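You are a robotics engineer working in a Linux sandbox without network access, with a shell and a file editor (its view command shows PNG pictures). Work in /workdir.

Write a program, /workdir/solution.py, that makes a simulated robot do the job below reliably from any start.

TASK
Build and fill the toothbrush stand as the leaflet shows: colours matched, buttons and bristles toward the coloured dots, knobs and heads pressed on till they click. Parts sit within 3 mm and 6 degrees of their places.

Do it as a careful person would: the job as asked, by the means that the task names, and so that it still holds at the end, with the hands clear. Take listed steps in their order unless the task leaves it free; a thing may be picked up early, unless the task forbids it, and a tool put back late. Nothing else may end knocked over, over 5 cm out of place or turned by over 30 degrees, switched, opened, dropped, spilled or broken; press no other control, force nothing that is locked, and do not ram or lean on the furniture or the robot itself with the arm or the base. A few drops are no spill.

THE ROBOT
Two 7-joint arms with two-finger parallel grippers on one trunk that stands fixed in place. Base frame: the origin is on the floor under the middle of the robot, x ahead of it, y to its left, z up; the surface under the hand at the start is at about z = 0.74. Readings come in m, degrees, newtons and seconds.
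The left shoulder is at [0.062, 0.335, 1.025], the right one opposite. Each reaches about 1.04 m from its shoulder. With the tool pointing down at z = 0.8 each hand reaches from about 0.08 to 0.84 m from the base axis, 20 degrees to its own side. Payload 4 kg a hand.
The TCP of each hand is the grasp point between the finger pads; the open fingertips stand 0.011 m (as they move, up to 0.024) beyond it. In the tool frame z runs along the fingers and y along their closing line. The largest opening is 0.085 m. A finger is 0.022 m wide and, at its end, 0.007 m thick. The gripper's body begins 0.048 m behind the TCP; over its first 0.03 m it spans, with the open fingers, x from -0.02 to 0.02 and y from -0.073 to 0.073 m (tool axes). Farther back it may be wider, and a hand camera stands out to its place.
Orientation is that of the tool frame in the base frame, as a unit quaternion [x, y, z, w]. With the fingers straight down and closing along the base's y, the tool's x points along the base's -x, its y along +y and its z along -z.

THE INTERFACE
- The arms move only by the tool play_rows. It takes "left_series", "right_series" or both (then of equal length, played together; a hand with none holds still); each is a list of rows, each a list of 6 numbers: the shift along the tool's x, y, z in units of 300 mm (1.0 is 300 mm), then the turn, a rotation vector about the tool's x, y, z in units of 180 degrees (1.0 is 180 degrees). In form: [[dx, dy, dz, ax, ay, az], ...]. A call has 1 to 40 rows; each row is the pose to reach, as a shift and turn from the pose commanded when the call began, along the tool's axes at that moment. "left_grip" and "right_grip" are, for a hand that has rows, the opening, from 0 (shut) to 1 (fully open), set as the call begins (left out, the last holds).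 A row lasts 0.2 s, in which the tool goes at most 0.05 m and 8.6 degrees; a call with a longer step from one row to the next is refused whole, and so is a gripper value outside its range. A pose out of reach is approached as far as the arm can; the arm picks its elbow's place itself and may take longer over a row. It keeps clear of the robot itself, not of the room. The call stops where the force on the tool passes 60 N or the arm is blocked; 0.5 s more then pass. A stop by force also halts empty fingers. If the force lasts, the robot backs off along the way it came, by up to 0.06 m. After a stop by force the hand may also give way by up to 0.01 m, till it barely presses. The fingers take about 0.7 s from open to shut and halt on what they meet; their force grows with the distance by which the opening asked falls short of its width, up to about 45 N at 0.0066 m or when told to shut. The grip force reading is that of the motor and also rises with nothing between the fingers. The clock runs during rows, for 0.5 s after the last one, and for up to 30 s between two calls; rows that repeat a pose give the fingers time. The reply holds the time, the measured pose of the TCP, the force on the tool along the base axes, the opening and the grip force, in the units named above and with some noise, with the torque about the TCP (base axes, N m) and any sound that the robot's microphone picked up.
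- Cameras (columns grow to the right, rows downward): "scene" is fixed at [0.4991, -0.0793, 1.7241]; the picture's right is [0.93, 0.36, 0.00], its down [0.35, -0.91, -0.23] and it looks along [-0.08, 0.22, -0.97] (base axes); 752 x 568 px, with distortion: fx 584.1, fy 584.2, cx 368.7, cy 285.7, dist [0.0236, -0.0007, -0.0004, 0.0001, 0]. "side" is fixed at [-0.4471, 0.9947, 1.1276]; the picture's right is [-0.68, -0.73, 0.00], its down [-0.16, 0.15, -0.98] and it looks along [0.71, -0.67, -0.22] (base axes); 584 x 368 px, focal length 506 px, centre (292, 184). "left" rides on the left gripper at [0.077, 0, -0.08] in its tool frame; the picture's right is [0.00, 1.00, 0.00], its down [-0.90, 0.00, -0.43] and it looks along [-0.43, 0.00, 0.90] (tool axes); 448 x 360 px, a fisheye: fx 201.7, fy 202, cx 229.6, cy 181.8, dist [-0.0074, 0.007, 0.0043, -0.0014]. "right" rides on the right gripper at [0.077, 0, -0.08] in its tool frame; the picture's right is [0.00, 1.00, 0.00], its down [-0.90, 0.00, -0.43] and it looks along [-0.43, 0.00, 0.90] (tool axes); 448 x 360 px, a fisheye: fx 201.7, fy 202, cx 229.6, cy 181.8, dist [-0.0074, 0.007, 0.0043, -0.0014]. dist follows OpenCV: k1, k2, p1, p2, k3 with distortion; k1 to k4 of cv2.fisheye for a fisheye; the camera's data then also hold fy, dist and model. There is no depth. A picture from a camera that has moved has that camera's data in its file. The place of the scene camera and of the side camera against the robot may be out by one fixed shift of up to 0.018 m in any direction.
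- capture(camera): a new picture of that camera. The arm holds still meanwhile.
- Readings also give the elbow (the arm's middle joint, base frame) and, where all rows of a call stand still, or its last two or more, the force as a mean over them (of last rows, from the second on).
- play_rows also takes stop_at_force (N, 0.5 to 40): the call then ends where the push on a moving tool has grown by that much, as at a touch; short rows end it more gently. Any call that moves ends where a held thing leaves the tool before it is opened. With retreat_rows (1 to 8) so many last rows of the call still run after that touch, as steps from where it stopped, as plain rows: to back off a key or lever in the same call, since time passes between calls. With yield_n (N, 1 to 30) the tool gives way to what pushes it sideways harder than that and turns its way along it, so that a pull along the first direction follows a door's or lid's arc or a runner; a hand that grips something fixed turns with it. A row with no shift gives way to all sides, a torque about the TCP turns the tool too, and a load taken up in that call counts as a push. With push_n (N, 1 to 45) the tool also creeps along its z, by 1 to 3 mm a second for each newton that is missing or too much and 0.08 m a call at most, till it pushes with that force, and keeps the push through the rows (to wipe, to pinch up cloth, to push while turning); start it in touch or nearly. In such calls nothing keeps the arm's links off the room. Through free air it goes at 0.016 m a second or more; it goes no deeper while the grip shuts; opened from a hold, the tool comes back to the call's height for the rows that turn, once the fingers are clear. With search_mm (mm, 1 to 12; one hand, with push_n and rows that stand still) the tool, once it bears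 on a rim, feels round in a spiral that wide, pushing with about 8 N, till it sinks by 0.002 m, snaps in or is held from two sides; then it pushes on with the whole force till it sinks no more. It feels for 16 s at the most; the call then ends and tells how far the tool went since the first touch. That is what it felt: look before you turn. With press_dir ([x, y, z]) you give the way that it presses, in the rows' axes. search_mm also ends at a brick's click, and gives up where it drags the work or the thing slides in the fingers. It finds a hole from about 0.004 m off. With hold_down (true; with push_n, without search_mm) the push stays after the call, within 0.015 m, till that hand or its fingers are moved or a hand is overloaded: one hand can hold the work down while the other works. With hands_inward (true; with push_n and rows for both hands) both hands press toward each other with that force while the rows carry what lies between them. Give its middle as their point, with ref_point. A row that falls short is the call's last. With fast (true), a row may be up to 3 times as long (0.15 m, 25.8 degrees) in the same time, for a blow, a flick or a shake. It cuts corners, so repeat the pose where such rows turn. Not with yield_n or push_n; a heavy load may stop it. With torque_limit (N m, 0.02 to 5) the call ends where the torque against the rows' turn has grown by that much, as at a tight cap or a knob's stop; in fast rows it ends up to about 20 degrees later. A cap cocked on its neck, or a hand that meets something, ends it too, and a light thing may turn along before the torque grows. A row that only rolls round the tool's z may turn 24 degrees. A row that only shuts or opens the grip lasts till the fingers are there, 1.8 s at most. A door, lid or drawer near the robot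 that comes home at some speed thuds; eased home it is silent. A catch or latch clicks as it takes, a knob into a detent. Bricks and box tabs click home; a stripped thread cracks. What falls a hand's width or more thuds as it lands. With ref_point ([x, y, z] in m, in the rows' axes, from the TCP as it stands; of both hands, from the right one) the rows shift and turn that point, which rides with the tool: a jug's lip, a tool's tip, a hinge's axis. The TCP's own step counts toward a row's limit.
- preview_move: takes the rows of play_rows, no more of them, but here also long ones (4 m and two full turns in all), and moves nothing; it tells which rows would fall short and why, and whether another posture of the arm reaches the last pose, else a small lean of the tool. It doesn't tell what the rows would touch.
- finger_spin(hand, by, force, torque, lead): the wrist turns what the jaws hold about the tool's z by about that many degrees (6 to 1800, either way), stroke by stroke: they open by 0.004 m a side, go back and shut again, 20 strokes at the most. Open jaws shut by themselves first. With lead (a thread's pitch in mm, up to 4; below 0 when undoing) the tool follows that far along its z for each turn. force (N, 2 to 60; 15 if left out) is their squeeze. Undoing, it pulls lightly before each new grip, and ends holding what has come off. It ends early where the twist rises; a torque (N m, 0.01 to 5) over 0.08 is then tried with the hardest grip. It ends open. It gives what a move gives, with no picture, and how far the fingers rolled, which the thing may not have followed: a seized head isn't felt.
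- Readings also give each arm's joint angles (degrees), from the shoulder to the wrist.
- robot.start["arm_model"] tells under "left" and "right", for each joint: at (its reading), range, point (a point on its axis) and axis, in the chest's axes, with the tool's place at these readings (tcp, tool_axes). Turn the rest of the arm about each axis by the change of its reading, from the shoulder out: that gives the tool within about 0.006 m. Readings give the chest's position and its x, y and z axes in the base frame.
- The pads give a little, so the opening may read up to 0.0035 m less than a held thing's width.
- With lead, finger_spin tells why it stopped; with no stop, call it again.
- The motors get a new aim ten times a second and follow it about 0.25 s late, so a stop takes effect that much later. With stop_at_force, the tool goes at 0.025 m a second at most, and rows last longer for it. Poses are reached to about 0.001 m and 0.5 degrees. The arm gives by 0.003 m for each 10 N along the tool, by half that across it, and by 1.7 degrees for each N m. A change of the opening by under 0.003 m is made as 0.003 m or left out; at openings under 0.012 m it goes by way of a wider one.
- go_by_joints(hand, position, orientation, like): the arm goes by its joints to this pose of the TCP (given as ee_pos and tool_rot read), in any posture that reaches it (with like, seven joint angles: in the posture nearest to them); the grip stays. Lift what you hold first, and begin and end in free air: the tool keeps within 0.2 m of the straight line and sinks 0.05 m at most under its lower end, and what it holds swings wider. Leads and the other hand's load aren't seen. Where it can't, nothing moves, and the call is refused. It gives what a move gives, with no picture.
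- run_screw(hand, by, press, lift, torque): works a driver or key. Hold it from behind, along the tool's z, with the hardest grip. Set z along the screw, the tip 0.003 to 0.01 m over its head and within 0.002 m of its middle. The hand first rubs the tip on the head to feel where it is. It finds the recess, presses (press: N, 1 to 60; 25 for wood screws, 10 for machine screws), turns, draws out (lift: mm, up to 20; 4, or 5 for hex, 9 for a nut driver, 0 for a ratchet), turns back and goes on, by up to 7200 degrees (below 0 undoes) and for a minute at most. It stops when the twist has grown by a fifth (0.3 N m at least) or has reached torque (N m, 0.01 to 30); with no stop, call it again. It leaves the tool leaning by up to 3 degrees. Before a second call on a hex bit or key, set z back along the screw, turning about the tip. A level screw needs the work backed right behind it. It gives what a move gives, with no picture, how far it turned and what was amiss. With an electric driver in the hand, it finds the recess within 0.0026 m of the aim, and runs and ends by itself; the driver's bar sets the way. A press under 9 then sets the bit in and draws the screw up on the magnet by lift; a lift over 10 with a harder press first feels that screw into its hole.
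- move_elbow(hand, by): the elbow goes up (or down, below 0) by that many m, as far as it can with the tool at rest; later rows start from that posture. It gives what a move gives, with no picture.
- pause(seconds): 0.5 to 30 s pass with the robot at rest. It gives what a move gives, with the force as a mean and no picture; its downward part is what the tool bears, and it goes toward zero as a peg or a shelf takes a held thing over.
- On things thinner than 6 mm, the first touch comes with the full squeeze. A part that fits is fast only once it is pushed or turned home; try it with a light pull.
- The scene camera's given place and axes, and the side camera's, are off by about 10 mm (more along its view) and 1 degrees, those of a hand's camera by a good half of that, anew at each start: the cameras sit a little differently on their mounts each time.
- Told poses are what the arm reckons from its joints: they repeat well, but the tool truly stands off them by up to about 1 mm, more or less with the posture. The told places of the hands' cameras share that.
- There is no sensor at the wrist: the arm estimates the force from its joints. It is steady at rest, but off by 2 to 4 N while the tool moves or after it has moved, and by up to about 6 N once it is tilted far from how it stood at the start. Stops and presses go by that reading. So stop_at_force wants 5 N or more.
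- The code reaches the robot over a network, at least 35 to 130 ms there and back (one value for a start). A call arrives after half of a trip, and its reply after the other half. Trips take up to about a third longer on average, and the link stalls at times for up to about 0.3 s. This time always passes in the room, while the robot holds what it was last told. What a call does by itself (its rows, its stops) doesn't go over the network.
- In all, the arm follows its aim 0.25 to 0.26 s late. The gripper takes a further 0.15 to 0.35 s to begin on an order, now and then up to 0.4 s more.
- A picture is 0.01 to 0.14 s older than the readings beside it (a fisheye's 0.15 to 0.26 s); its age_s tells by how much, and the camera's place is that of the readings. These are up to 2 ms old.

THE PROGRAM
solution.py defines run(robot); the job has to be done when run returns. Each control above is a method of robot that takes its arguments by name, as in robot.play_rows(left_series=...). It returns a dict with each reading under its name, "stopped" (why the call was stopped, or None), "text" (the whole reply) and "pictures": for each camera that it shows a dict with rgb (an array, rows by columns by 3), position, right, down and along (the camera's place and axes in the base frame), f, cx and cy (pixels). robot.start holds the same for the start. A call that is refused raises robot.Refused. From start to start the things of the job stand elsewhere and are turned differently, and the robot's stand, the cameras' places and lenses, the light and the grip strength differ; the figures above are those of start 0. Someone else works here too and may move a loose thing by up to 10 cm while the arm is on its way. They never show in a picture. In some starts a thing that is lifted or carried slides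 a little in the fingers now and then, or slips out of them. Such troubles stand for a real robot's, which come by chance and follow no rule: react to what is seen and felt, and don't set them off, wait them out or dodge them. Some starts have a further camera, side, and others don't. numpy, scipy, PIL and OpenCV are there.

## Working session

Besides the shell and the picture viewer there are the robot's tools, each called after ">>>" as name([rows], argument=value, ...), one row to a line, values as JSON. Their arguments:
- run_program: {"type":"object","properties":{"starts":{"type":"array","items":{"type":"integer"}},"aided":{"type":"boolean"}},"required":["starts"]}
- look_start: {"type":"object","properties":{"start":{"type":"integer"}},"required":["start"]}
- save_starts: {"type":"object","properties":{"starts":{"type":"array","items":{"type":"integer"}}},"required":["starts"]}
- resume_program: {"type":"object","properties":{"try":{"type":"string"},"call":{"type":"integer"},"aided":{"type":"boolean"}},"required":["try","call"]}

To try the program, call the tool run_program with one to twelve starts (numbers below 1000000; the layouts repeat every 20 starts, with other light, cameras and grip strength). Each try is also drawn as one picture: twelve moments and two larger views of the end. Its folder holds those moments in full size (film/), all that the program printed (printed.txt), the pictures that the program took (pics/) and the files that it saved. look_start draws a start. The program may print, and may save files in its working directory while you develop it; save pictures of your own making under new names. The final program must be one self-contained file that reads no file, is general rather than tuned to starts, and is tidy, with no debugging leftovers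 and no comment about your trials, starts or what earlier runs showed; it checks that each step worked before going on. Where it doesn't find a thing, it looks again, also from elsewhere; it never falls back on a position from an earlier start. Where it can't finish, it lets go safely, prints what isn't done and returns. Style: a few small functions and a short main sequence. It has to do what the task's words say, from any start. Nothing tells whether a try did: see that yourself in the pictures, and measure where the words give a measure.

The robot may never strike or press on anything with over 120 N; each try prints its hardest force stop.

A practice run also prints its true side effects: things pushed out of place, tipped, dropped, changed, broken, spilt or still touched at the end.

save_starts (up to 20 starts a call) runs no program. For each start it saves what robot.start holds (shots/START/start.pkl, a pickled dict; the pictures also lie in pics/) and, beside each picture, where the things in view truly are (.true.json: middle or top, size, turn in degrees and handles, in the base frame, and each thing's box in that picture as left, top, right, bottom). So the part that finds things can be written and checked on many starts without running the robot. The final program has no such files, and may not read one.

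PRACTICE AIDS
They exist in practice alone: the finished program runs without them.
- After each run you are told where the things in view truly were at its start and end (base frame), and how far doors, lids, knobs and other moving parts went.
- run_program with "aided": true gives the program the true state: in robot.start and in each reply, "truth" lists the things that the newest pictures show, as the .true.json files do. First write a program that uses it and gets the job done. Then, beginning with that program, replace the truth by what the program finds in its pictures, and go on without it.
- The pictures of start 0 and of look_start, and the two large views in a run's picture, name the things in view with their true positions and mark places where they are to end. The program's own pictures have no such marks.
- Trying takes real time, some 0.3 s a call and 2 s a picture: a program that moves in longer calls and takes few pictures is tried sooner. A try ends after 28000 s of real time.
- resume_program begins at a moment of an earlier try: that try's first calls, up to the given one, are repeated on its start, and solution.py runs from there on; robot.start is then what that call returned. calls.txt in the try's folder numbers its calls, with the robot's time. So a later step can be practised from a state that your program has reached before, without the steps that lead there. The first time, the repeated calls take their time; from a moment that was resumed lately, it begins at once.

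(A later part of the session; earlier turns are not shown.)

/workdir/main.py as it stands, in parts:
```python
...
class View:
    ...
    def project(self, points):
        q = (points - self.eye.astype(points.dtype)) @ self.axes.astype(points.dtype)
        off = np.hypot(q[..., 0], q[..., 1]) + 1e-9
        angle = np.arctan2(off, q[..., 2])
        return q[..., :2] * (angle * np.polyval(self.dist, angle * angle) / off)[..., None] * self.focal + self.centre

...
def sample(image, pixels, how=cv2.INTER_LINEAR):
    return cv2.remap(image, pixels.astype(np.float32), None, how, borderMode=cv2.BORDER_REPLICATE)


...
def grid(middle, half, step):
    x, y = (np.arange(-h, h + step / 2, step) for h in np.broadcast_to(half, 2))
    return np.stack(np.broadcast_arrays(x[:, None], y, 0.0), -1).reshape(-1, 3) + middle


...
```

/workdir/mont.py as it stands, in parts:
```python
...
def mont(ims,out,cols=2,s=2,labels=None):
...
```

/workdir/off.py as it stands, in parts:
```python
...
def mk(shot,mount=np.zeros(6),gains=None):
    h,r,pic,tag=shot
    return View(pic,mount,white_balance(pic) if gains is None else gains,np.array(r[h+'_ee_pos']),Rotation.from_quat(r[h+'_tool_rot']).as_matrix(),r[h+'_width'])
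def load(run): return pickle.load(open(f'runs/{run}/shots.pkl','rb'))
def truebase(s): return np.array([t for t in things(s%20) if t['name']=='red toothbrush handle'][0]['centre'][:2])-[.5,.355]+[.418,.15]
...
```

```bash
cd /workdir; cat src/c_base.py off.py build.py mech.py kin.py devlib.py truth.py t7.py
```

```text
# ------------------------------------------------------------------ the base
# Its frame, in mm: origin in the middle of its top, x toward the back, y along it.

BASE_HEIGHT = 0.018
POCKET_DEPTH = 10
STATIONS = (-78, -26, 26, 78)
POST_SITES = (-128, 128)
DOT_X, BACK_X = 8, 36
FRONT_POCKETS = {"timer": (-32, -80, 15.8), "tube": (-32, 0, 15), "beaker": (-32, 85, 26)}
DOTS = np.vstack([ring(5.75, 0, (DOT_X, y), count=16) for y in STATIONS])
POCKETS = np.vstack([ring(19.8, 0, (BACK_X, y)) for y in STATIONS] + [ring(r, 0, (x, y)) for x, y, r in FRONT_POCKETS.values()])


def find_dots(view, middle, half, step):
    """The places of the four coloured dots as one picture shows them, or None."""
    spots = grid([*middle[:2], TABLE + BASE_HEIGHT], half, step)
    wood = rate([view], disc_probes("wood", 9, 0, 0, 6), spots)
    spots, wood = spots[wood > 0.15], wood[wood > 0.15]
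    if not len(spots):
        return None
    return row_of_four([peaks(spots, np.minimum(wood, rate([view], disc_probes(c, 3, 9, 0), spots)), 3, 0.015) for c in COLOURS])


def base_from_dots(dots):
    """The base's pose (x, y, z, yaw) and each colour's station, from the row of dots."""
    order = np.argsort(dots[:, 1])
    yaw = bearing(dots[order[-1]] - dots[order[0]]) - 90
    middle = dots.mean(0) - turn(yaw)[:, 0] * DOT_X * MM
    return np.r_[middle, yaw], {COLOURS[k]: y for k, y in zip(order, STATIONS)}


def calibrate(views, base, stations):
    """Solve the camera's mount and the base's pose from several pictures of the bare base."""
    def model(view, x, outline):
        view.remount(x[:6])
        return posed(outline, x[6:9], turn(x[9]))

    dots = np.array([[DOT_X, stations[c], 0, 0, 0, 0] for c in COLOURS])
    seen = [(view, find_dots(view, base, (0.07, 0.12), 0.001)) for view in views]
    seen = [(view, view.project(spots)) for view, spots in seen if spots is not None]
    if len(seen) < 3:
        raise Trouble("the dots are not seen from enough sides")
    x, spread = np.r_[np.zeros(6), base], np.array([0.005] * 3 + [0.01] * 3 + [0.01, 0.01, 0.005, 2])
    guess = x
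    x = least_squares(lambda x: np.r_[np.ravel([v.project(model(v, x, dots)[0]) - pixels for v, pixels in seen]),
                                      (x - guess) / spread], x, loss="soft_l1", x_scale=spread).x
    x, support = fit_edges(views, lambda v, x: model(v, x, np.vstack([DOTS, POCKETS])), x, spread)
    if support < 0.6:
        raise Trouble("the base does not match its pictures")
    for view in views:
        view.remount(x[:6])
    return x[:6], x[6:]


import build,importlib,pickle,time,numpy as np,cv2
from main import *
import main
from truth import things
from mont import mont
np.set_printoptions(suppress=True,precision=2,linewidth=200)
def mk(shot,mount=np.zeros(6),gains=None):
    h,r,pic,tag=shot
    return View(pic,mount,white_balance(pic) if gains is None else gains,np.array(r[h+'_ee_pos']),Rotation.from_quat(r[h+'_tool_rot']).as_matrix(),r[h+'_width'])
def load(run): return pickle.load(open(f'runs/{run}/shots.pkl','rb'))
def truebase(s): return np.array([t for t in things(s%20) if t['name']=='red toothbrush handle'][0]['centre'][:2])-[.5,.355]+[.418,.15]
def draw(v,P,s=4,box=None,col=(0,255,255),im=None):
    uv=v.project(P)
    if box is None: c=(uv.max(0)+uv.min(0))/2; r=max(np.ptp(uv,axis=0))/2+12; box=(c[0]-r,c[1]-r,r*2); 
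    s=450/box[2]
    if im is None: im=cv2.warpAffine(np.clip(v.rgb[...,::-1],0,255).astype(np.uint8),np.array([[s,0,-box[0]*s],[0,s,-box[1]*s]]),(450,450),flags=cv2.INTER_CUBIC)
    for p,o in zip(uv,v.shows(uv)): cv2.circle(im,tuple(((p-box[:2])*s*16).astype(int)),20,col if o else (255,0,255),-1,cv2.LINE_AA,4)
    return im
import glob
open('main.py','w').write(''.join(open(f).read() for f in sorted(glob.glob('src/*.py'))).rstrip('\n')+'\n')
import numpy as np,pickle
from scipy.spatial.transform import Rotation as Rot
from devlib import ori
from kin import Kin
np.set_printoptions(suppress=True,precision=4,linewidth=200)
SH=[]
class Arm:
    def __init__(s,robot,h):
        s.r=robot;s.h=h;s.sg=1 if h=='left' else -1;s.last=robot.start;s.kin=Kin(pickle.load(open('/workdir/shots/0/start.pkl','rb')),h);s.yaw=0;s.tilt=0;s.sync()
    def meas(s): return np.array(s.last[s.h+'_ee_pos']),Rot.from_quat(s.last[s.h+'_tool_rot']).as_matrix()
    def sync(s): s.p,s.M=s.meas(); s.n=0
    def log(s,tag):
        p,M=s.meas(); l=s.last;h=s.h
        extra=[x for x in l['text'].split('\n') if not x.startswith(('left_','right_','chest','clock')) and 'joints allow' not in x]
        print(f"{l['clock']:.0f} {h[0]} {tag} p={p} e={((p-s.p)*1e3).round(1)} F={l[h+'_wrist_force']} w={l[h+'_width']} g={l[h+'_grasp_force']} q3,4,7={np.array(l[h+'_joint angles'])[[2,3,6]]}",extra or '')
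    def home(s,p,yaw):
        M=ori(yaw); q=s.kin.ik(np.array(p),M,[0,30,0,90,0,60,180-abs(yaw)])
        s.last=s.r.go_by_joints(hand=s.h,position=list(p),orientation=list(Rot.from_matrix(M).as_quat()),like=list(q))
        s.p=np.array(p,float);s.M=M;s.yaw=yaw;s.tilt=0;s.n=3;s.log('home')
    def go(s,p,yaw=None,tilt=None,step=.04,hold=0,grip=None,free=True,tag='go',**kw):
        yaw=s.yaw if yaw is None else yaw; tilt=s.tilt if tilt is None else tilt; p=np.array(p,float)
        n=int(max(1,np.ceil(np.linalg.norm(p-s.p)/step),np.ceil(np.hypot(yaw-s.yaw,tilt-s.tilt)/7.5)))
        rows=[]
        for f in np.arange(1,n+1)/n:
            M=ori(s.yaw+f*(yaw-s.yaw),s.tilt+f*(tilt-s.tilt))
            rows.append([*(s.M.T@(p-s.p)*f/.3),*(Rot.from_matrix(s.M.T@M).as_rotvec()/np.pi)])
        rows+=rows[-1:]*hold
        if grip is not None: kw[s.h+'_grip']=min(1,grip/.085)
        s.last=s.r.play_rows(**{s.h+'_series':rows},**kw)
        s.p=p;s.M=M;s.yaw=yaw;s.tilt=tilt;s.log(tag)
        if s.last['stopped'] or 'push_n' in kw or 'yield_n' in kw: s.sync()
        elif free:
            s.n+=1;g=max(.15,1/s.n); pm,Mm=s.meas(); s.p=s.p+g*(pm-s.p); s.M=Rot.from_rotvec(g*Rot.from_matrix(Mm@s.M.T).as_rotvec()).as_matrix()@s.M
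    def grip(s,w): s.go(s.p,grip=w,free=False,tag='grip%.3f'%w)
    def up(s,z,**k): s.go([*s.p[:2],z],**k)
    def cap(s,tag=''):
        s.last=s.r.pause(seconds=.5)
        r=s.r.capture(camera=s.h); SH.append((s.h,dict(s.last),dict(r['pictures'][s.h]),tag)); print('cap',len(SH)-1,tag)
def save(): pickle.dump(SH,open('shots.pkl','wb'))
def give(a):
    P,_,pts,ax=a.kin.fk(np.array(a.last[a.h+'_joint angles'])); J=np.hstack([np.cross(ax,P-pts),ax]).T
    return (J*[1.13e-3,1.13e-3,1.13e-3,1.7e-3,0,0,0])@J[2]+[0,0,.3e-3,0,0,0]
def press(a,F,sink):
    d=-give(a)*(F+12)-[0,0,sink,0,0,0]; n=int(np.ceil(-d[2]/.004))
    rows=[[*(a.M.T@d[:3]*f/.3),*(a.M.T@d[3:]*f/np.pi)] for f in np.arange(1,n+1)/n]
    a.last=a.r.play_rows(**{a.h+'_series':rows},stop_at_force=F); a.log('PRESS%d'%F); 
    print('   rot',Rot.from_matrix(a.meas()[1]@a.M.T).as_rotvec(degrees=True)); a.sync()
import numpy as np,pickle
from scipy.spatial.transform import Rotation as Rot
from scipy.optimize import least_squares
from devlib import ori
class Kin:
    def __init__(s,start,h):
        m=start['arm_model'][h]; s.m={k:np.array(v,float) for k,v in m.items()}; s.o=np.array(start['chest position'])
    def fk(s,q):
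        R=np.eye(3); t=np.zeros(3); m=s.m; pts=[];ax=[]
        for a,p,d in zip(m['axis'],m['point'],np.radians(q-m['at'])):
            pts.append(R@p+t+s.o); ax.append(R@a)
            Q=Rot.from_rotvec(a*d).as_matrix(); t=t+R@(p-Q@p); R=R@Q
        return R@m['tcp']+t+s.o,R@m['tool_axes'].T,np.array(pts),np.array(ax)
    def ik(s,p,M,q,fix=2):
        q=np.array(q,float)
        for i in range(60):
            p0,M0,pts,ax=s.fk(q); e=np.r_[p-p0,.3*Rot.from_matrix(M@M0.T).as_rotvec()]
            if np.abs(e).max()<1e-4: return q
            J=np.hstack([np.cross(ax,p0-pts),.3*ax]).T; J[:,fix]=0
            d=J.T@np.linalg.solve(J@J.T+1e-4*np.eye(6),e); q+=np.degrees(d)*min(1,.3/np.abs(d).max())
        return None
if __name__=='__main__':
    from truth import things
    np.set_printoptions(suppress=True,precision=3,linewidth=200)
    for s in range(20):
        T=things(s); r=[t for t in T if t['name']=='red toothbrush handle'][0]['centre']
        off=np.array(r[:2])-[.5,.355]; print(s,'base',off+[.418,.149],' '.join('%s(%.2f,%.2f)'%(t['name'].split()[0][:3] if 'knob' not in t['name'] else 'kn',t['centre'][0]-off[0],t['centre'][1]-off[1]) for t in T if 'handle' not in t['name'] and 'square' not in t['name']))
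    st=pickle.load(open('shots/0/start.pkl','rb'))
    for h,sg in (('left',1),('right',-1)):
        k=Kin(st,h)
        for y in (.335,.1,-.1,-.2):
          for z in (.8,1.):
            for yaw in (90,30):
              q=k.ik(np.array([.45,y*sg,z]),ori(yaw*sg),[0,30,0,90,0,60,180-yaw])
              print(h,y*sg,z,yaw*sg,q, k.fk(q)[2][3] if q is not None else '')
import numpy as np, pickle, os, time
from scipy.spatial.transform import Rotation as Rot
DOWN=np.diag([-1.,1,-1])
def ori(yaw=0,pitch=0,roll=0):
    return Rot.from_euler('z',yaw,degrees=True).as_matrix()@Rot.from_euler('y',-pitch,degrees=True).as_matrix()@Rot.from_euler('x',roll,degrees=True).as_matrix()@DOWN
class R:
    def __init__(s,robot): s.r=robot; s.last=robot.start; s.shots=[]
    def pose(s,h): return np.array(s.last[h+'_ee_pos']),Rot.from_quat(s.last[h+'_tool_rot']).as_matrix()
    def go(s,h,p,M,step=.04,hold=0,grip=None,**kw):
        p0,M0=s.pose(h); d=M0.T@(np.array(p)-p0); w=Rot.from_matrix(M0.T@M).as_rotvec(degrees=True)
        n=int(max(1,np.ceil(np.linalg.norm(d)/step),np.ceil(np.linalg.norm(w)/8)))
        rows=[list(d*(i+1)/n/.3)+list(w*(i+1)/n/180) for i in range(n)]
        rows+=rows[-1:]*hold
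        if grip is not None: kw[h+'_grip']=grip
        s.last=s.r.play_rows(**{h+'_series':rows},**kw)
        p1,M1=s.pose(h)
        print('go',h,np.round(p,4),'err mm',np.round((p1-p)*1e3,1),np.round(Rot.from_matrix(M1@M.T).as_rotvec(degrees=True),2),s.last['stopped'],s.last['clock'],s.last[h+'_joint angles'],s.last[h+'_wrist_force'],s.last[h+'_width'],s.last[h+'_grasp_force'])
    def pause(s,h,t=.5):
        p0,M0=s.pose(h)
        s.last=s.r.pause(seconds=t)
        p1,M1=s.pose(h)
        print('   pause moved',np.round((p1-p0)*1e3,1),np.round(Rot.from_matrix(M1@M0.T).as_rotvec(degrees=True),2),s.last[h+'_wrist_force'])
    def cap(s,c):
        r=s.r.capture(camera=c); s.shots.append((c,dict(s.last),dict(r['pictures'][c])))
        print('cap',len(s.shots)-1)
    def save(s): pickle.dump(s.shots,open('shots.pkl','wb'))
import json,glob,pickle,numpy as np
def things(s):
    out=[]
    for f in glob.glob(f'shots/{s}/pics/*.true.json'):
        for t in json.load(open(f))['things']:
            if not any(o['name']==t['name'] and o['centre']==t['centre'] for o in out): out.append(t)
    return sorted(out,key=lambda t:t['name'])
if __name__=='__main__':
    import collections
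    D=collections.defaultdict(list)
    for s in range(20):
        d=pickle.load(open(f'shots/{s}/start.pkl','rb'))
        print(s,d['left_ee_pos'],d['left_tool_rot'],d['right_ee_pos'],d['right_tool_rot'],d['chest position'],d['chest axes'][0],list(d['pictures']),d['pictures']['scene']['position'],d['pictures']['scene']['f'],d['pictures']['left']['f'],d['pictures']['right']['f'])
        for t in things(s): D[t['name']].append((s,t))
    for n,l in D.items():
        c=np.array([t['centre'] for s,t in l])
        print(n,len(l),c.min(0),c.max(0),set(tuple(t['size']) for s,t in l),set(tuple(t['foot_top_z']) for s,t in l))
        print('   yaw',[int(t['yaw']) for s,t in l])
from off import *
C={}
for s in range(10):
    S=load(f'014_start{s}')
    for h,o in (('left',0),('right',9)):
        t=time.time(); g=white_balance(S[o+3][2]); V=[mk(x,gains=g) for x in S[o:o+9]]
        d=find_dots(V[3],[.48,.03],(.2,.3),.003)
        if d is None: print(s,h,'no dots'); continue
        b,st=base_from_dots(d); t1=time.time()-t
        m,b2=calibrate(V[4:9],b,st); C[s,h]=(m,b2,g)
        print(s,h,list(st)==['purple','red','green','blue'],'m',m[:3]*1e3,np.degrees(m[3:]),'base',(b2[:3]-[*truebase(s),.758])*1e3,'%.2f  %.1fs %.1fs'%(b2[3],t1,time.time()-t))
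pickle.dump(C,open('calib.pkl','wb'))
```

```bash
cd /workdir; python truth.py | cut -c1-420 | tail -42; python kin.py | head -20; cat mont.py geo.py; cat solution.py; ls runs
```

```text
6 [0.4377, 0.1413, 1.0513] [-0.001, 1.0, -0.001, 0.0] [0.498, -0.3669, 1.0629] [-0.001, 1.0, 0.0, 0.001] [-0.0, -0.0001, 1.0248] [1.0, 0.0004, 0.0] ['scene', 'right', 'left', 'side'] [0.4364 0.1508 1.881 ] 537.7 201.7 201.7
7 [0.4906, 0.2351, 1.058] [-0.001, 1.0, 0.0, 0.0] [0.5163, -0.1694, 0.987] [-0.001, 1.0, 0.0, 0.0] [0.0002, -0.0001, 1.025] [1.0, 0.0004, 0.0] ['scene', 'right', 'left', 'side'] [0.4169 0.2984 2.1676] 725.3 201.7 201.7
8 [0.508, 0.1924, 1.0003] [-0.001, 1.0, 0.0, 0.0] [0.4995, -0.2147, 1.0614] [0.0, 1.0, 0.001, 0.0] [-0.0, -0.0001, 1.0248] [1.0, 0.0004, 0.0] ['scene', 'right', 'left', 'side'] [0.0256 0.1267 1.7431] 749.8 201.7 201.7
9 [0.4367, 0.1427, 1.0686] [0.0, 1.0, 0.0, 0.0] [0.4929, -0.2281, 1.0159] [-0.002, 1.0, -0.002, 0.002] [0.0, 0.0001, 1.0248] [1.0, 0.0004, 0.0] ['scene', 'right', 'left', 'side'] [0.6058 0.4507 2.0963] 697.9 201.7 201.7
10 [0.4315, 0.1585, 1.0848] [0.0, 1.0, -0.001, 0.0] [0.5369, -0.3243, 1.0053] [0.0, 1.0, 0.0, 0.001] [0.0001, -0.0001, 1.0249] [1.0, 0.0004, 0.0] ['scene', 'right', 'left', 'side'] [ 0.1644 -0.2566  1.759 ] 666.2 201.7 201.7
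11 [0.5147, 0.1742, 1.0341] [0.0, 1.0, 0.0, 0.0] [0.4995, -0.2146, 1.0243] [0.0, 1.0, 0.0, 0.001] [0.0, -0.0, 1.0249] [1.0, 0.0, 0.0] ['scene', 'right', 'left', 'side'] [0.525  0.1648 2.1776] 648.2 201.7 201.7
12 [0.5183, 0.1644, 1.0265] [-0.002, 1.0, -0.001, 0.001] [0.4268, -0.1705, 1.0711] [0.0, 1.0, 0.0, 0.001] [0.0001, -0.0, 1.0248] [1.0, 0.0004, 0.0] ['scene', 'right', 'left', 'side'] [ 0.6604 -0.2045  2.1623] 765.4 201.7 201.7
13 [0.4426, 0.1267, 1.0586] [-0.002, 1.0, 0.0, 0.001] [0.4252, -0.1733, 1.0763] [-0.001, 1.0, 0.001, -0.001] [-0.0001, 0.0002, 1.0248] [1.0, 0.0004, 0.0] ['scene', 'right', 'left', 'side'] [0.0253 0.0064 1.4593] 296.5 201.7 201.7
14 [0.4238, 0.1806, 1.0653] [0.001, 1.0, 0.001, 0.0] [0.4803, -0.2539, 1.0061] [0.001, 1.0, -0.001, -0.001] [-0.0, 0.0, 1.0248] [1.0, 0.0, 0.0] ['scene', 'right', 'left', 'side'] [ 0.7601 -0.0461  1.7666] 682.4 201.7 201.7
15 [0.4537, 0.0754, 1.0442] [-0.001, 1.0, 0.0, 0.0] [0.5678, -0.3872, 1.0043] [-0.001, 1.0, 0.0, 0.0] [0.0001, -0.0, 1.0249] [1.0, 0.0004, 0.0] ['scene', 'right', 'left', 'side'] [ 0.572  -0.214   1.8222] 457.5 201.7 201.7
16 [0.5294, 0.1237, 0.9965] [-0.001, 1.0, 0.0, 0.0] [0.4732, -0.267, 1.0906] [0.0, 1.0, 0.0, 0.001] [0.0002, 0.0002, 1.0248] [1.0, 0.0004, 0.0] ['scene', 'right', 'left', 'side'] [0.437  0.1739 2.1986] 591.6 201.7 201.7
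17 [0.5188, 0.1613, 1.0098] [-0.001, 1.0, 0.0, 0.0] [0.4354, -0.3254, 1.0801] [0.0, 1.0, 0.0, 0.0] [-0.0001, -0.0001, 1.0248] [1.0, 0.0004, 0.0] ['scene', 'right', 'left', 'side'] [ 0.5333 -0.0988  2.1433] 765.4 201.7 201.7
18 [0.5239, 0.3575, 1.0262] [0.0, 1.0, 0.0, 0.0] [0.5302, -0.1168, 1.0211] [-0.001, 1.0, 0.001, 0.0] [0.0, 0.0001, 1.0248] [1.0, 0.0004, 0.0] ['scene', 'right', 'left', 'side'] [0.3415 0.3277 2.1865] 707.6 201.7 201.7
19 [0.4346, 0.3271, 1.0496] [0.0, 1.0, 0.001, 0.002] [0.4566, -0.0538, 0.993] [0.0, 1.0, -0.001, 0.001] [0.0, -0.0, 1.0249] [1.0, 0.0004, 0.0] ['scene', 'right', 'left', 'side'] [0.549  0.5748 2.0968] 702.2 201.7 201.7
blue drip cup 20 [0.248 0.13  0.751] [0.772 0.619 0.751] {(0.038, 0.038, 0.022)} {(0.74, 0.762)}
   yaw [57, -17, -10, 79, -39, -125, 162, 141, 21, 98, 151, 21, -101, -101, 25, -115, -64, 120, 47, 140]
blue toothbrush handle 20 [0.5   0.213 0.824] [0.6   0.413 0.824] {(0.026, 0.026, 0.159)} {(0.744, 0.903)}
   yaw [-78, -78, -78, -78, -78, -78, -78, -78, -78, -78, -78, -78, -78, -78, -78, -78, -78, -78, -78, -78]
brush rail 20 [ 0.234 -0.118  0.745] [0.365 0.223 0.745] {(0.29, 0.044, 0.01)} {(0.74, 0.75)}
   yaw [-85, -78, -79, -89, 84, -84, -97, -85, 94, -95, -92, -93, 95, -85, 99, -87, -92, -88, -84, -82]
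green drip cup 20 [0.313 0.108 0.751] [0.77  0.643 0.751] {(0.038, 0.038, 0.022)} {(0.74, 0.762)}
   yaw [-92, -94, -179, 154, 22, -147, -62, 34, 137, 14, 157, 109, -162, 120, 99, 134, -60, 92, 59, 2]
green toothbrush handle 20 [0.5   0.329 0.824] [0.6   0.529 0.824] {(0.026, 0.026, 0.159)} {(0.744, 0.903)}
   yaw [-115, -115, -115, -115, -115, -115, -115, -115, -115, -115, -115, -115, -115, -115, -115, -115, -115, -115, -115, -115]
mint toothpaste 20 [ 0.26  -0.44   0.795] [0.72  0.04  0.795] {(0.04, 0.028, 0.11)} {(0.74, 0.85)}
   yaw [-20, -49, -81, 125, -32, -60, -45, 39, -106, -109, -39, -82, 93, -3, -169, 124, -26, 105, 173, 165]
post knob 40 [ 0.26  -0.452  0.75 ] [0.663 0.088 0.75 ] {(0.026, 0.026, 0.021)} {(0.74, 0.761)}
   yaw [-75, 110, -173, 129, 24, 11, 111, -131, 144, -134, -64, -74, 108, -140, 23, 89, 35, 94, -139, 26, -13, -11, 7, 50, 26, -16, -125, 10, -104, -60, 93, 173, 114, 122, 136, 85, -106, -158, -54, 169]
purple drip cup 20 [ 0.247 -0.129  0.751] [0.707 0.459 0.751] {(0.038, 0.038, 0.022)} {(0.74, 0.762)}
   yaw [120, 3, 34, 58, -142, -177, -54, 91, 135, 115, 101, 89, 26, -45, -116, -26, -154, 149, 144, 1]
purple toothbrush handle 20 [0.5   0.271 0.824] [0.6   0.471 0.824] {(0.026, 0.026, 0.159)} {(0.744, 0.903)}
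   yaw [-98, -98, -98, -98, -98, -98, -98, -98, -98, -98, -98, -98, -98, -98, -98, -98, -98, -98, -98, -98]
red drip cup 20 [0.231 0.002 0.751] [0.709 0.52  0.751] {(0.038, 0.038, 0.022)} {(0.74, 0.762)}
   yaw [-83, -106, 56, 127, 128, 80, -148, -6, -128, 50, 103, -88, 16, -133, 24, -122, 171, 177, -172, 147]
red toothbrush handle 20 [0.5   0.155 0.824] [0.6   0.355 0.824] {(0.026, 0.026, 0.159)} {(0.744, 0.903)}
   yaw [-60, -60, -60, -60, -60, -60, -60, -60, -60, -60, -60, -60, -60, -60, -60, -60, -60, -60, -60, -60]
rinsing beaker 20 [0.246 0.026 0.776] [0.698 0.62  0.776] {(0.055, 0.055, 0.072)} {(0.74, 0.812)}
   yaw [15, 64, 55, -166, -103, -70, -77, -144, 154, 37, -4, 149, 48, 51, 99, -108, 41, -54, -58, 128]
sand timer 20 [ 0.261 -0.466  0.78 ] [0.684 0.052 0.78 ] {(0.03, 0.03, 0.08)} {(0.74, 0.82)}
   yaw [139, -82, 136, -15, -116, -82, -96, 62, -7, -60, 11, 82, -2, -173, -162, 61, -150, -109, 60, 40]
square post 40 [ 0.405 -0.321  0.796] [ 0.505 -0.059  0.796] {(0.022, 0.022, 0.104)} {(0.744, 0.848)}
   yaw [-90, -90, -90, -90, -90, -90, -90, -90, -90, -90, -90, -90, -90, -90, -90, -90, -90, -90, -90, -90, -90, -90, -90, -90, -90, -90, -90, -90, -90, -90, -90, -90, -90, -90, -90, -90, -90, -90, -90, -90]
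0 base [0.418 0.149] blu(0.55,0.17) bru(0.30,0.12) gre(0.57,0.32) min(0.56,0.04) kn(0.57,-0.13) kn(0.29,-0.09) pur(0.35,0.45) red(0.27,0.52) rin(0.29,0.36) san(0.29,-0.16)
1 base [ 0.468 -0.051] blu(0.38,0.49) bru(0.27,0.08) gre(0.28,0.31) min(0.38,-0.18) kn(0.47,-0.25) kn(0.23,-0.12) pur(0.23,0.46) red(0.66,0.41) rin(0.59,0.23) san(0.59,0.05)
2 base [0.418 0.049] blu(0.42,0.58) bru(0.26,0.15) gre(0.42,0.46) min(0.58,0.01) kn(0.28,-0.08) kn(0.55,0.10) pur(0.40,0.36) red(0.23,0.47) rin(0.58,0.40) san(0.46,-0.16)
3 base [0.418 0.049] blu(0.30,0.54) bru(0.29,0.14) gre(0.55,0.23) min(0.59,-0.21) kn(0.42,-0.26) kn(0.35,-0.18) pur(0.58,0.48) red(0.40,0.46) rin(0.25,0.35) san(0.64,-0.10)
4 base [ 0.418 -0.001] blu(0.58,0.42) bru(0.28,0.07) gre(0.41,0.47) min(0.39,-0.21) kn(0.54,0.01) kn(0.58,-0.20) pur(0.33,0.43) red(0.27,0.53) rin(0.70,0.43) san(0.26,-0.16)
5 base [ 0.418 -0.051] blu(0.26,0.38) bru(0.29,0.19) gre(0.59,0.46) min(0.60,-0.23) kn(0.56,-0.05) kn(0.26,-0.08) pur(0.53,0.62) red(0.33,0.46) rin(0.37,0.57) san(0.34,-0.16)
6 base [ 0.418 -0.001] blu(0.27,0.59) bru(0.26,0.22) gre(0.64,0.52) min(0.26,-0.29) kn(0.35,-0.14) kn(0.58,-0.13) pur(0.57,0.37) red(0.57,0.25) rin(0.35,0.50) san(0.28,-0.11)
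7 base [0.518 0.099] blu(0.67,0.45) bru(0.25,0.14) gre(0.41,0.57) min(0.32,-0.19) kn(0.24,-0.08) kn(0.33,-0.05) pur(0.36,0.39) red(0.43,0.47) rin(0.31,0.52) san(0.33,-0.11)
8 base [ 0.418 -0.001] blu(0.39,0.50) bru(0.23,0.04) gre(0.31,0.42) min(0.31,-0.03) kn(0.66,-0.12) kn(0.34,-0.20) pur(0.43,0.59) red(0.24,0.45) rin(0.28,0.33) san(0.49,-0.27)
9 base [ 0.468 -0.001] blu(0.31,0.47) bru(0.28,0.20) gre(0.37,0.38) min(0.66,-0.15) kn(0.35,-0.17) kn(0.45,-0.03) pur(0.66,0.43) red(0.42,0.51) rin(0.55,0.60) san(0.55,0.05)
10 base [ 0.468 -0.001] blu(0.60,0.49) bru(0.26,0.24) gre(0.34,0.36) min(0.59,-0.08) kn(0.32,-0.24) kn(0.33,-0.16) pur(0.53,0.02) red(0.57,0.15) rin(0.25,0.53) san(0.44,-0.32)
11 base [ 0.468 -0.001] blu(0.27,0.38) bru(0.29,0.12) gre(0.41,0.37) min(0.29,-0.09) kn(0.28,-0.20) kn(0.57,-0.12) pur(0.31,0.52) red(0.42,0.52) rin(0.61,0.47) san(0.59,-0.30)
12 base [ 0.468 -0.001] blu(0.58,0.28) bru(0.23,0.11) gre(0.72,0.51) min(0.56,-0.06) kn(0.36,-0.26) kn(0.30,-0.11) pur(0.55,0.20) red(0.29,0.37) rin(0.42,0.49) san(0.33,-0.03)
13 base [0.418 0.049] blu(0.65,0.34) bru(0.24,0.11) gre(0.38,0.42) min(0.46,-0.24) kn(0.57,-0.17) kn(0.54,0.19) pur(0.25,0.53) red(0.37,0.52) rin(0.56,0.63) san(0.48,-0.30)
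14 base [ 0.468 -0.001] blu(0.34,0.40) bru(0.24,0.19) gre(0.68,0.46) min(0.59,-0.07) kn(0.61,-0.20) kn(0.42,-0.30) pur(0.53,0.22) red(0.24,0.45) rin(0.37,0.54) san(0.24,-0.17)
15 base [ 0.518 -0.051] blu(0.39,0.61) bru(0.27,0.10) gre(0.63,0.40) min(0.62,-0.23) kn(0.36,-0.20) kn(0.34,-0.05) pur(0.36,0.53) red(0.41,0.41) rin(0.27,0.35) san(0.42,-0.19)
16 base [ 0.418 -0.001] blu(0.37,0.46) bru(0.25,0.20) gre(0.62,0.43) min(0.35,-0.29) kn(0.37,-0.17) kn(0.60,-0.24) pur(0.47,0.61) red(0.64,0.52) rin(0.30,0.55) san(0.57,-0.08)
17 base [ 0.518 -0.051] blu(0.24,0.39) bru(0.23,0.14) gre(0.36,0.56) min(0.26,-0.05) kn(0.52,0.15) kn(0.38,-0.25) pur(0.53,0.22) red(0.38,0.39) rin(0.59,0.47) san(0.58,0.10)
18 base [0.418 0.149] blu(0.25,0.55) bru(0.25,0.22) gre(0.39,0.64) min(0.58,-0.14) kn(0.45,-0.13) kn(0.30,-0.20) pur(0.56,0.42) red(0.68,0.48) rin(0.61,0.60) san(0.40,-0.27)
19 base [0.418 0.149] blu(0.30,0.62) bru(0.27,0.11) gre(0.57,0.35) min(0.56,-0.01) kn(0.57,-0.08) kn(0.31,-0.18) pur(0.28,0.35) red(0.56,0.24) rin(0.54,0.62) san(0.56,0.05)
import cv2,numpy as np,sys,pickle
def mont(ims,out,cols=2,s=2,labels=None):
    o=[]
    for i,im in enumerate(ims):
        im=cv2.resize(im,None,fx=s,fy=s,interpolation=cv2.INTER_CUBIC)
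        if labels: cv2.putText(im,str(labels[i]),(5,22),0,.7,(0,255,255),2)
        o.append(im)
    h=max(i.shape[0] for i in o); w=max(i.shape[1] for i in o)
    o=[cv2.copyMakeBorder(i,0,h-i.shape[0],0,w-i.shape[1],0) for i in o]
    while len(o)%cols: o.append(o[0]*0)
    cv2.imwrite(out,np.vstack([np.hstack(o[i:i+cols]) for i in range(0,len(o),cols)]))
if __name__=='__main__':
    S=pickle.load(open(sys.argv[1],'rb')); ids=[int(a) for a in sys.argv[3:]]
    mont([S[i][2]['rgb'][...,::-1] for i in ids],sys.argv[2],labels=ids)
import numpy as np, cv2, pickle
from scipy.spatial.transform import Rotation as Rot
from scipy.optimize import least_squares
from scipy.ndimage import map_coordinates
class View:
    def __init__(s,pic,mount=np.zeros(6)):
        s.pic=pic; s.rgb=pic['rgb']
        A=np.array([pic['right'],pic['down'],pic['along']],float).T
        u,_,vt=np.linalg.svd(A); s.R0=u@vt; s.t0=np.array(pic['position'],float)
        s.f=np.array([pic['f'],pic.get('fy',pic['f'])]); s.c=np.array([pic['cx'],pic['cy']],float); s.k=np.array(pic.get('dist',np.zeros(5)),float)
        s.fish=pic.get('model')=='fisheye'
        s.set(mount)
    def set(s,m):
        s.R=s.R0@Rot.from_rotvec(m[3:6]).as_matrix(); s.t=s.t0+s.R0@m[:3]
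    def proj(s,P):
        q=(np.asarray(P,float)-s.t)@s.R
        if s.fish:
            r=np.hypot(q[...,0],q[...,1])+1e-12; th=np.arctan2(r,q[...,2]); t2=th*th;k=s.k
            return q[...,:2]*(th*(1+t2*(k[0]+t2*(k[1]+t2*(k[2]+t2*k[3]))))/r)[...,None]*s.f+s.c
        x=q[...,:2]/q[...,2:]; r2=(x*x).sum(-1)[...,None]
        return x*(1+s.k[0]*r2+s.k[1]*r2*r2)*s.f+s.c
    def ray(s,uv):
        x=(np.asarray(uv,float)-s.c)/s.f; rd=np.hypot(x[...,0],x[...,1])+1e-12; th=rd.copy();k=s.k
        for _ in range(8):
            t2=th*th; th=rd/(1+t2*(k[0]+t2*(k[1]+t2*(k[2]+t2*k[3]))))
        return np.concatenate([x*(np.sin(th)/rd)[...,None],np.cos(th)[...,None]],-1)@s.R.T
    def onz(s,uv,z):
        d=s.ray(uv); return s.t+d*((z-s.t[2])/d[...,2])[...,None]
    def plane(s,o,a,b,na,nb):
        P=np.asarray(o)+np.arange(na)[None,:,None]*np.asarray(a)+np.arange(nb)[:,None,None]*np.asarray(b)
        uv=s.proj(P).astype(np.float32)
        return cv2.remap(s.rgb,uv[...,0],uv[...,1],cv2.INTER_CUBIC)
def load(run): return pickle.load(open(f'runs/{run}/shots.pkl','rb'))
def elev(v,xy,z0,z1,w=.03,res=.0002,grid=.01):
    d=np.r_[np.array(xy)-v.t[:2],0]; d/=np.linalg.norm(d); a=np.array([d[1],-d[0],0])
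    im=v.plane(np.r_[xy,z1]-a*w,a*res,[0,0,-res],int(2*w/res),int((z1-z0)/res))[...,::-1].copy()
    for z in np.arange(np.ceil(z0/grid)*grid,z1,grid):
        y=int((z1-z)/res); cv2.line(im,(0,y),(12,y),(0,255,255),1); cv2.putText(im,'%d'%round(z*1e3),(12,y+4),0,.4,(0,255,255),1)
    for x in np.arange(-.03,.031,.01):
        X=int((x+w)/res); cv2.line(im,(X,0),(X,10),(0,255,255),1); cv2.line(im,(X,im.shape[0]-10),(X,im.shape[0]),(0,255,255),1)
    return im
import sys; sys.path.insert(0,'/workdir')
from mech import *
def run(robot):
    L=Arm(robot,'left');R=Arm(robot,'right')
    tr={t['name']:t for t in robot.start['truth']}
    B=None
    for c,y in (('red',.355),('blue',.413),('purple',.471),('green',.529)):
        if c+' toothbrush handle' in tr: B=np.array(tr[c+' toothbrush handle']['centre'][:2])-[.5,y]+[.418,.150]
    print('base',B)
    for a in (L,R): a.home([.40,.42*a.sg,1.1],70*a.sg)
    for a in (L,R):
        s=a.sg
        for x,y,z,yaw,t in ((.42,.58,1.08,90,0),(.58,.38,1.08,45,10),(.38,.27,1.08,20,0),(.52,.05,1.08,0,10)):
            a.go([x,y*s,z],yaw*s,t); a.cap('survey')
        for dx,dy,z,yaw,t in ((.01,0,.96,0,0),(.06,0,.85,0,0),(.03,.04,.86,70,0),(-.01,.03,.86,130,0),(.02,0,.86,10,25)):
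            a.go([B[0]+dx,B[1]+dy*s,z],yaw*s,t); a.cap('calib')
        a.up(1.08); a.go([.40,.42*s,1.1],70*s,0)
    save()
002_start8
003_start0
004_start0
005_start0
006_start0
007_start0
008_start0
009_start0
010_start0
011_start0
012_start0
013_start0
014_start0
014_start1
014_start2
014_start3
014_start4
014_start5
014_start6
014_start7
014_start8
014_start9
```

View /workdir/start0/pics/000_scene.png

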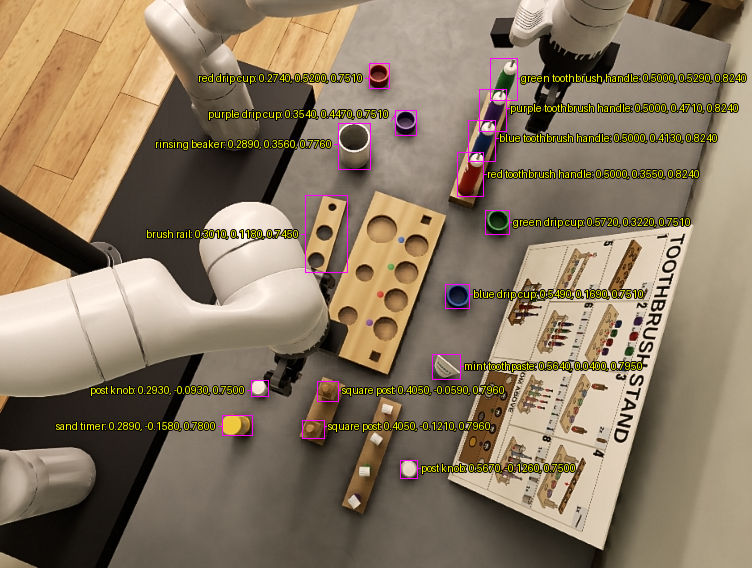

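```bash
cd /workdir; python mont.py runs/014_start3/shots.pkl v/a.png 2 3 11 12
```

```text
(no output)
```

View /workdir/v/a.png

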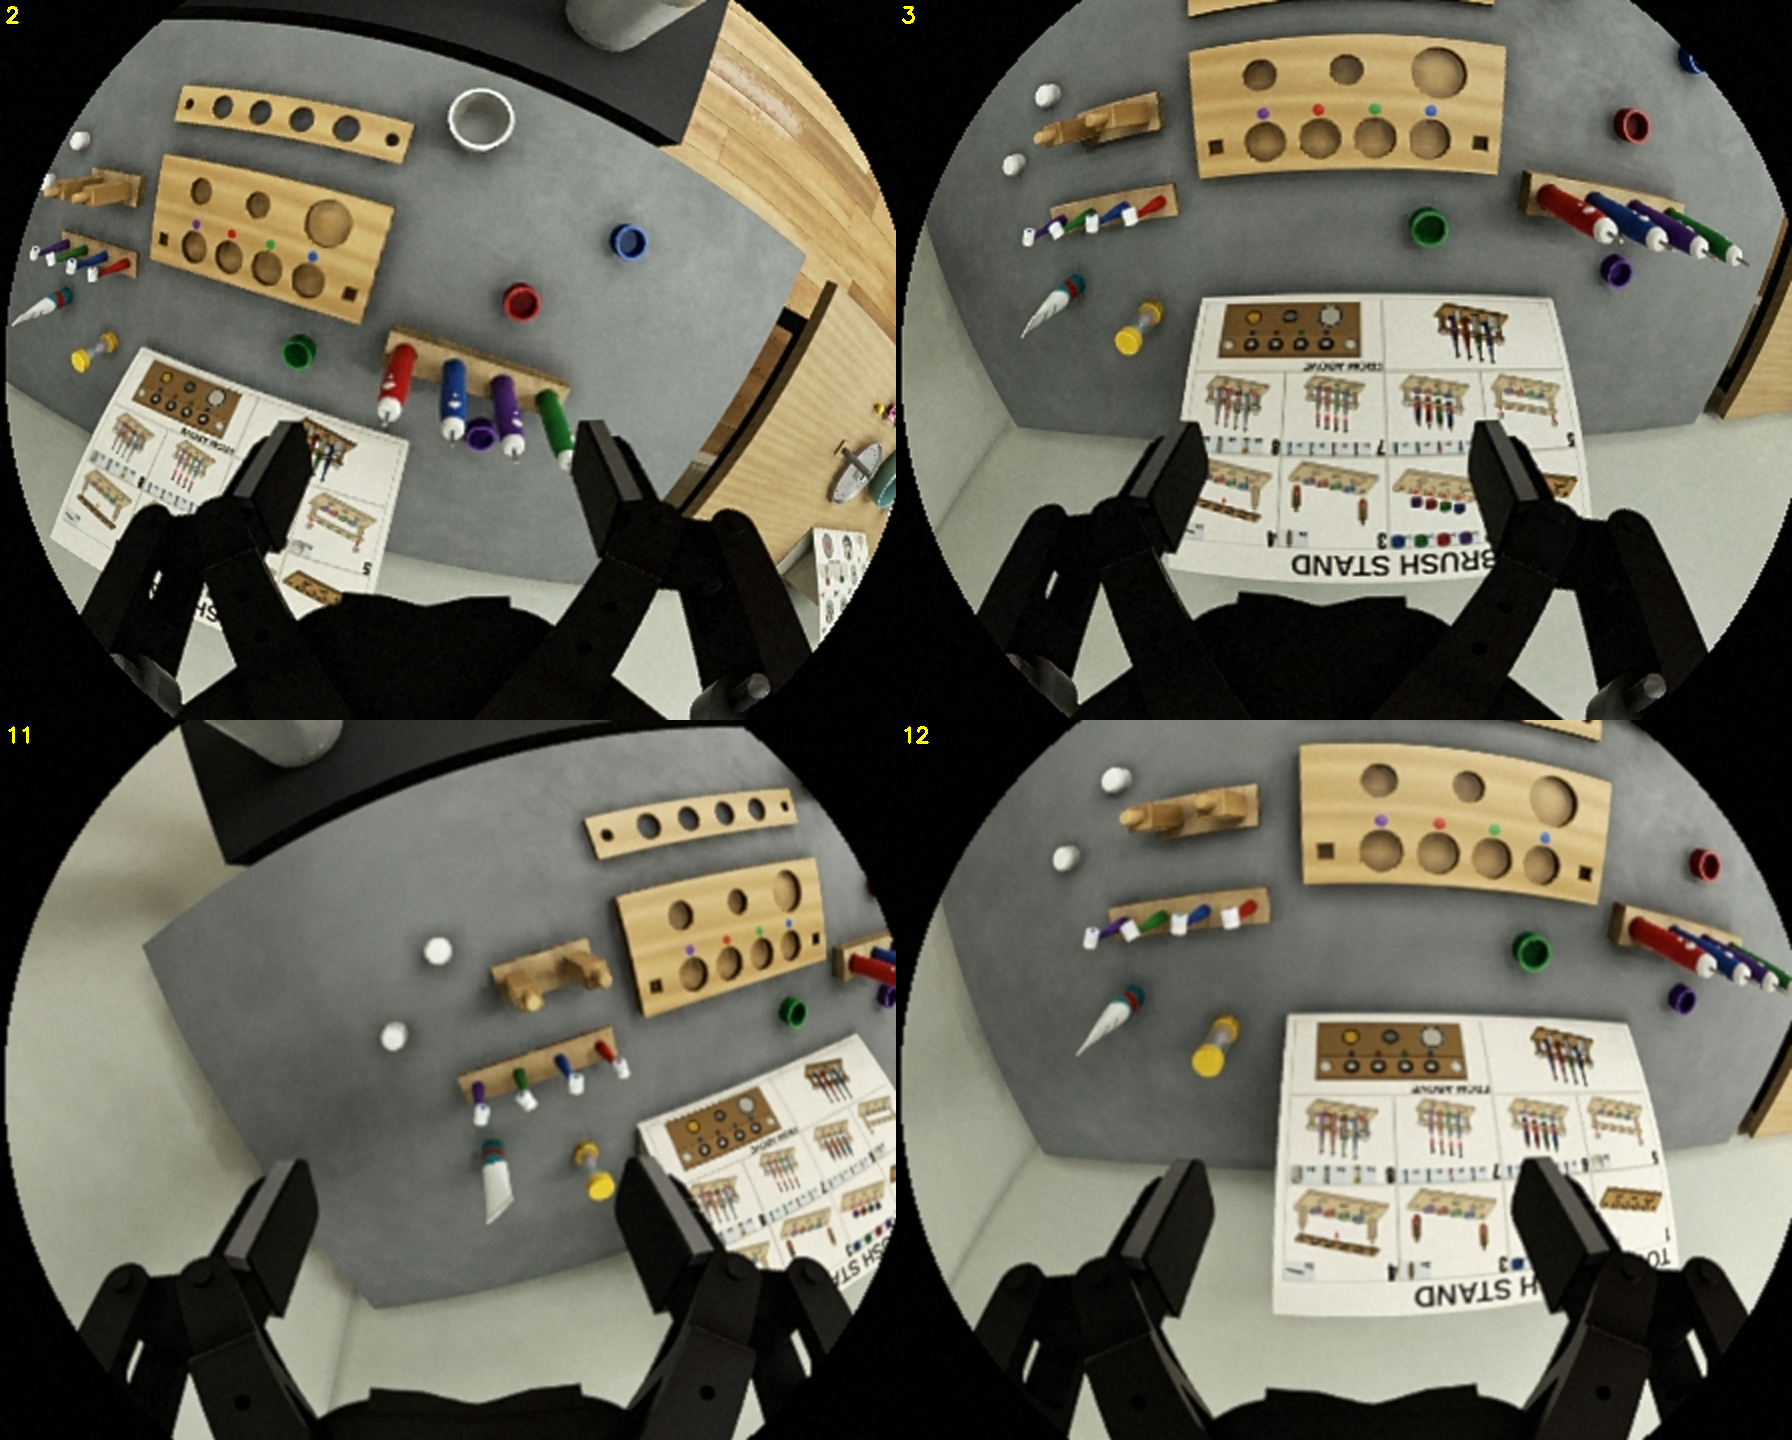

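```bash
cd /workdir; cat > t10.py <<'E'
from off import *
C=pickle.load(open('calib.pkl','rb'))
s=3
S=load(f'014_start{s}')
V={i:mk(S[i],C[s,S[i][0]][0],C[s,S[i][0]][2]) for i in range(18)}
def ray(v,uv):
    x=(np.asarray(uv,float)-v.centre)/v.focal; rd=np.hypot(*x); th=rd
    for _ in range(8): th=rd/np.polyval(v.dist,th*th)
    return v.axes@np.r_[x*np.sin(th)/rd,np.cos(th)]
def tri(obs):
    A=0;b=0
    for i,uv in obs:
        d=ray(V[i],np.array(uv)/2-.25); P=np.eye(3)-np.outer(d,d); A=A+P; b=b+P@V[i].eye
    p=np.linalg.solve(A,b); return p*1e3,[np.round(V[i].project(p)*2+.5-uv,1) for i,uv in obs]
print('bottom right',tri([(2,(141,347)),(3,(1203-896,297)),(11,(638,1122-720)),(12,(1288-896,1013-720))]))
print('bottom left',tri([(2,(409,440)),(3,(1553-896,297)),(11,(857,1034-720)),(12,(1628-896,1022-720))]))
print('top right',tri([(2,(51,538)),(12,(1273-896,1313-720))]))
print(truebase(3))
# rectified plan views of racks
ims=[]
for i,mid,z in ((2,[.5,.34],.765),(11,[.45,-.24],.75)):
    P=grid([*mid,z],.13,.0004).reshape(651,651,3)[::-1,::-1]
    im=np.clip(sample(V[i].rgb,V[i].project(P),cv2.INTER_CUBIC),0,255).astype(np.uint8)[...,::-1].copy()
    for k in range(0,651,25): im[k,::5]=(0,255,255); im[::5,k]=(0,255,255)
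    ims.append(im)
mont(ims,'v/a.png',s=1)
E
python t10.py
```

```text
bottom right (array([ 626.25, -122.57,  745.41]), [array([ 0.2, -1.1]), array([-0.5, -0.3]), array([-0.1,  1.4]), array([1.4, 0.2])])
bottom left (array([624.53, 295.42, 748.44]), [array([-0.1,  0.4]), array([-0.7,  0.2]), array([-0.1, -1.2]), array([0.2, 0.8])])
top right (array([ 783.72, -125.24, 1002.59]), [array([-0.1,  0.3]), array([-0. , -0.5])])
[0.42 0.05]
```

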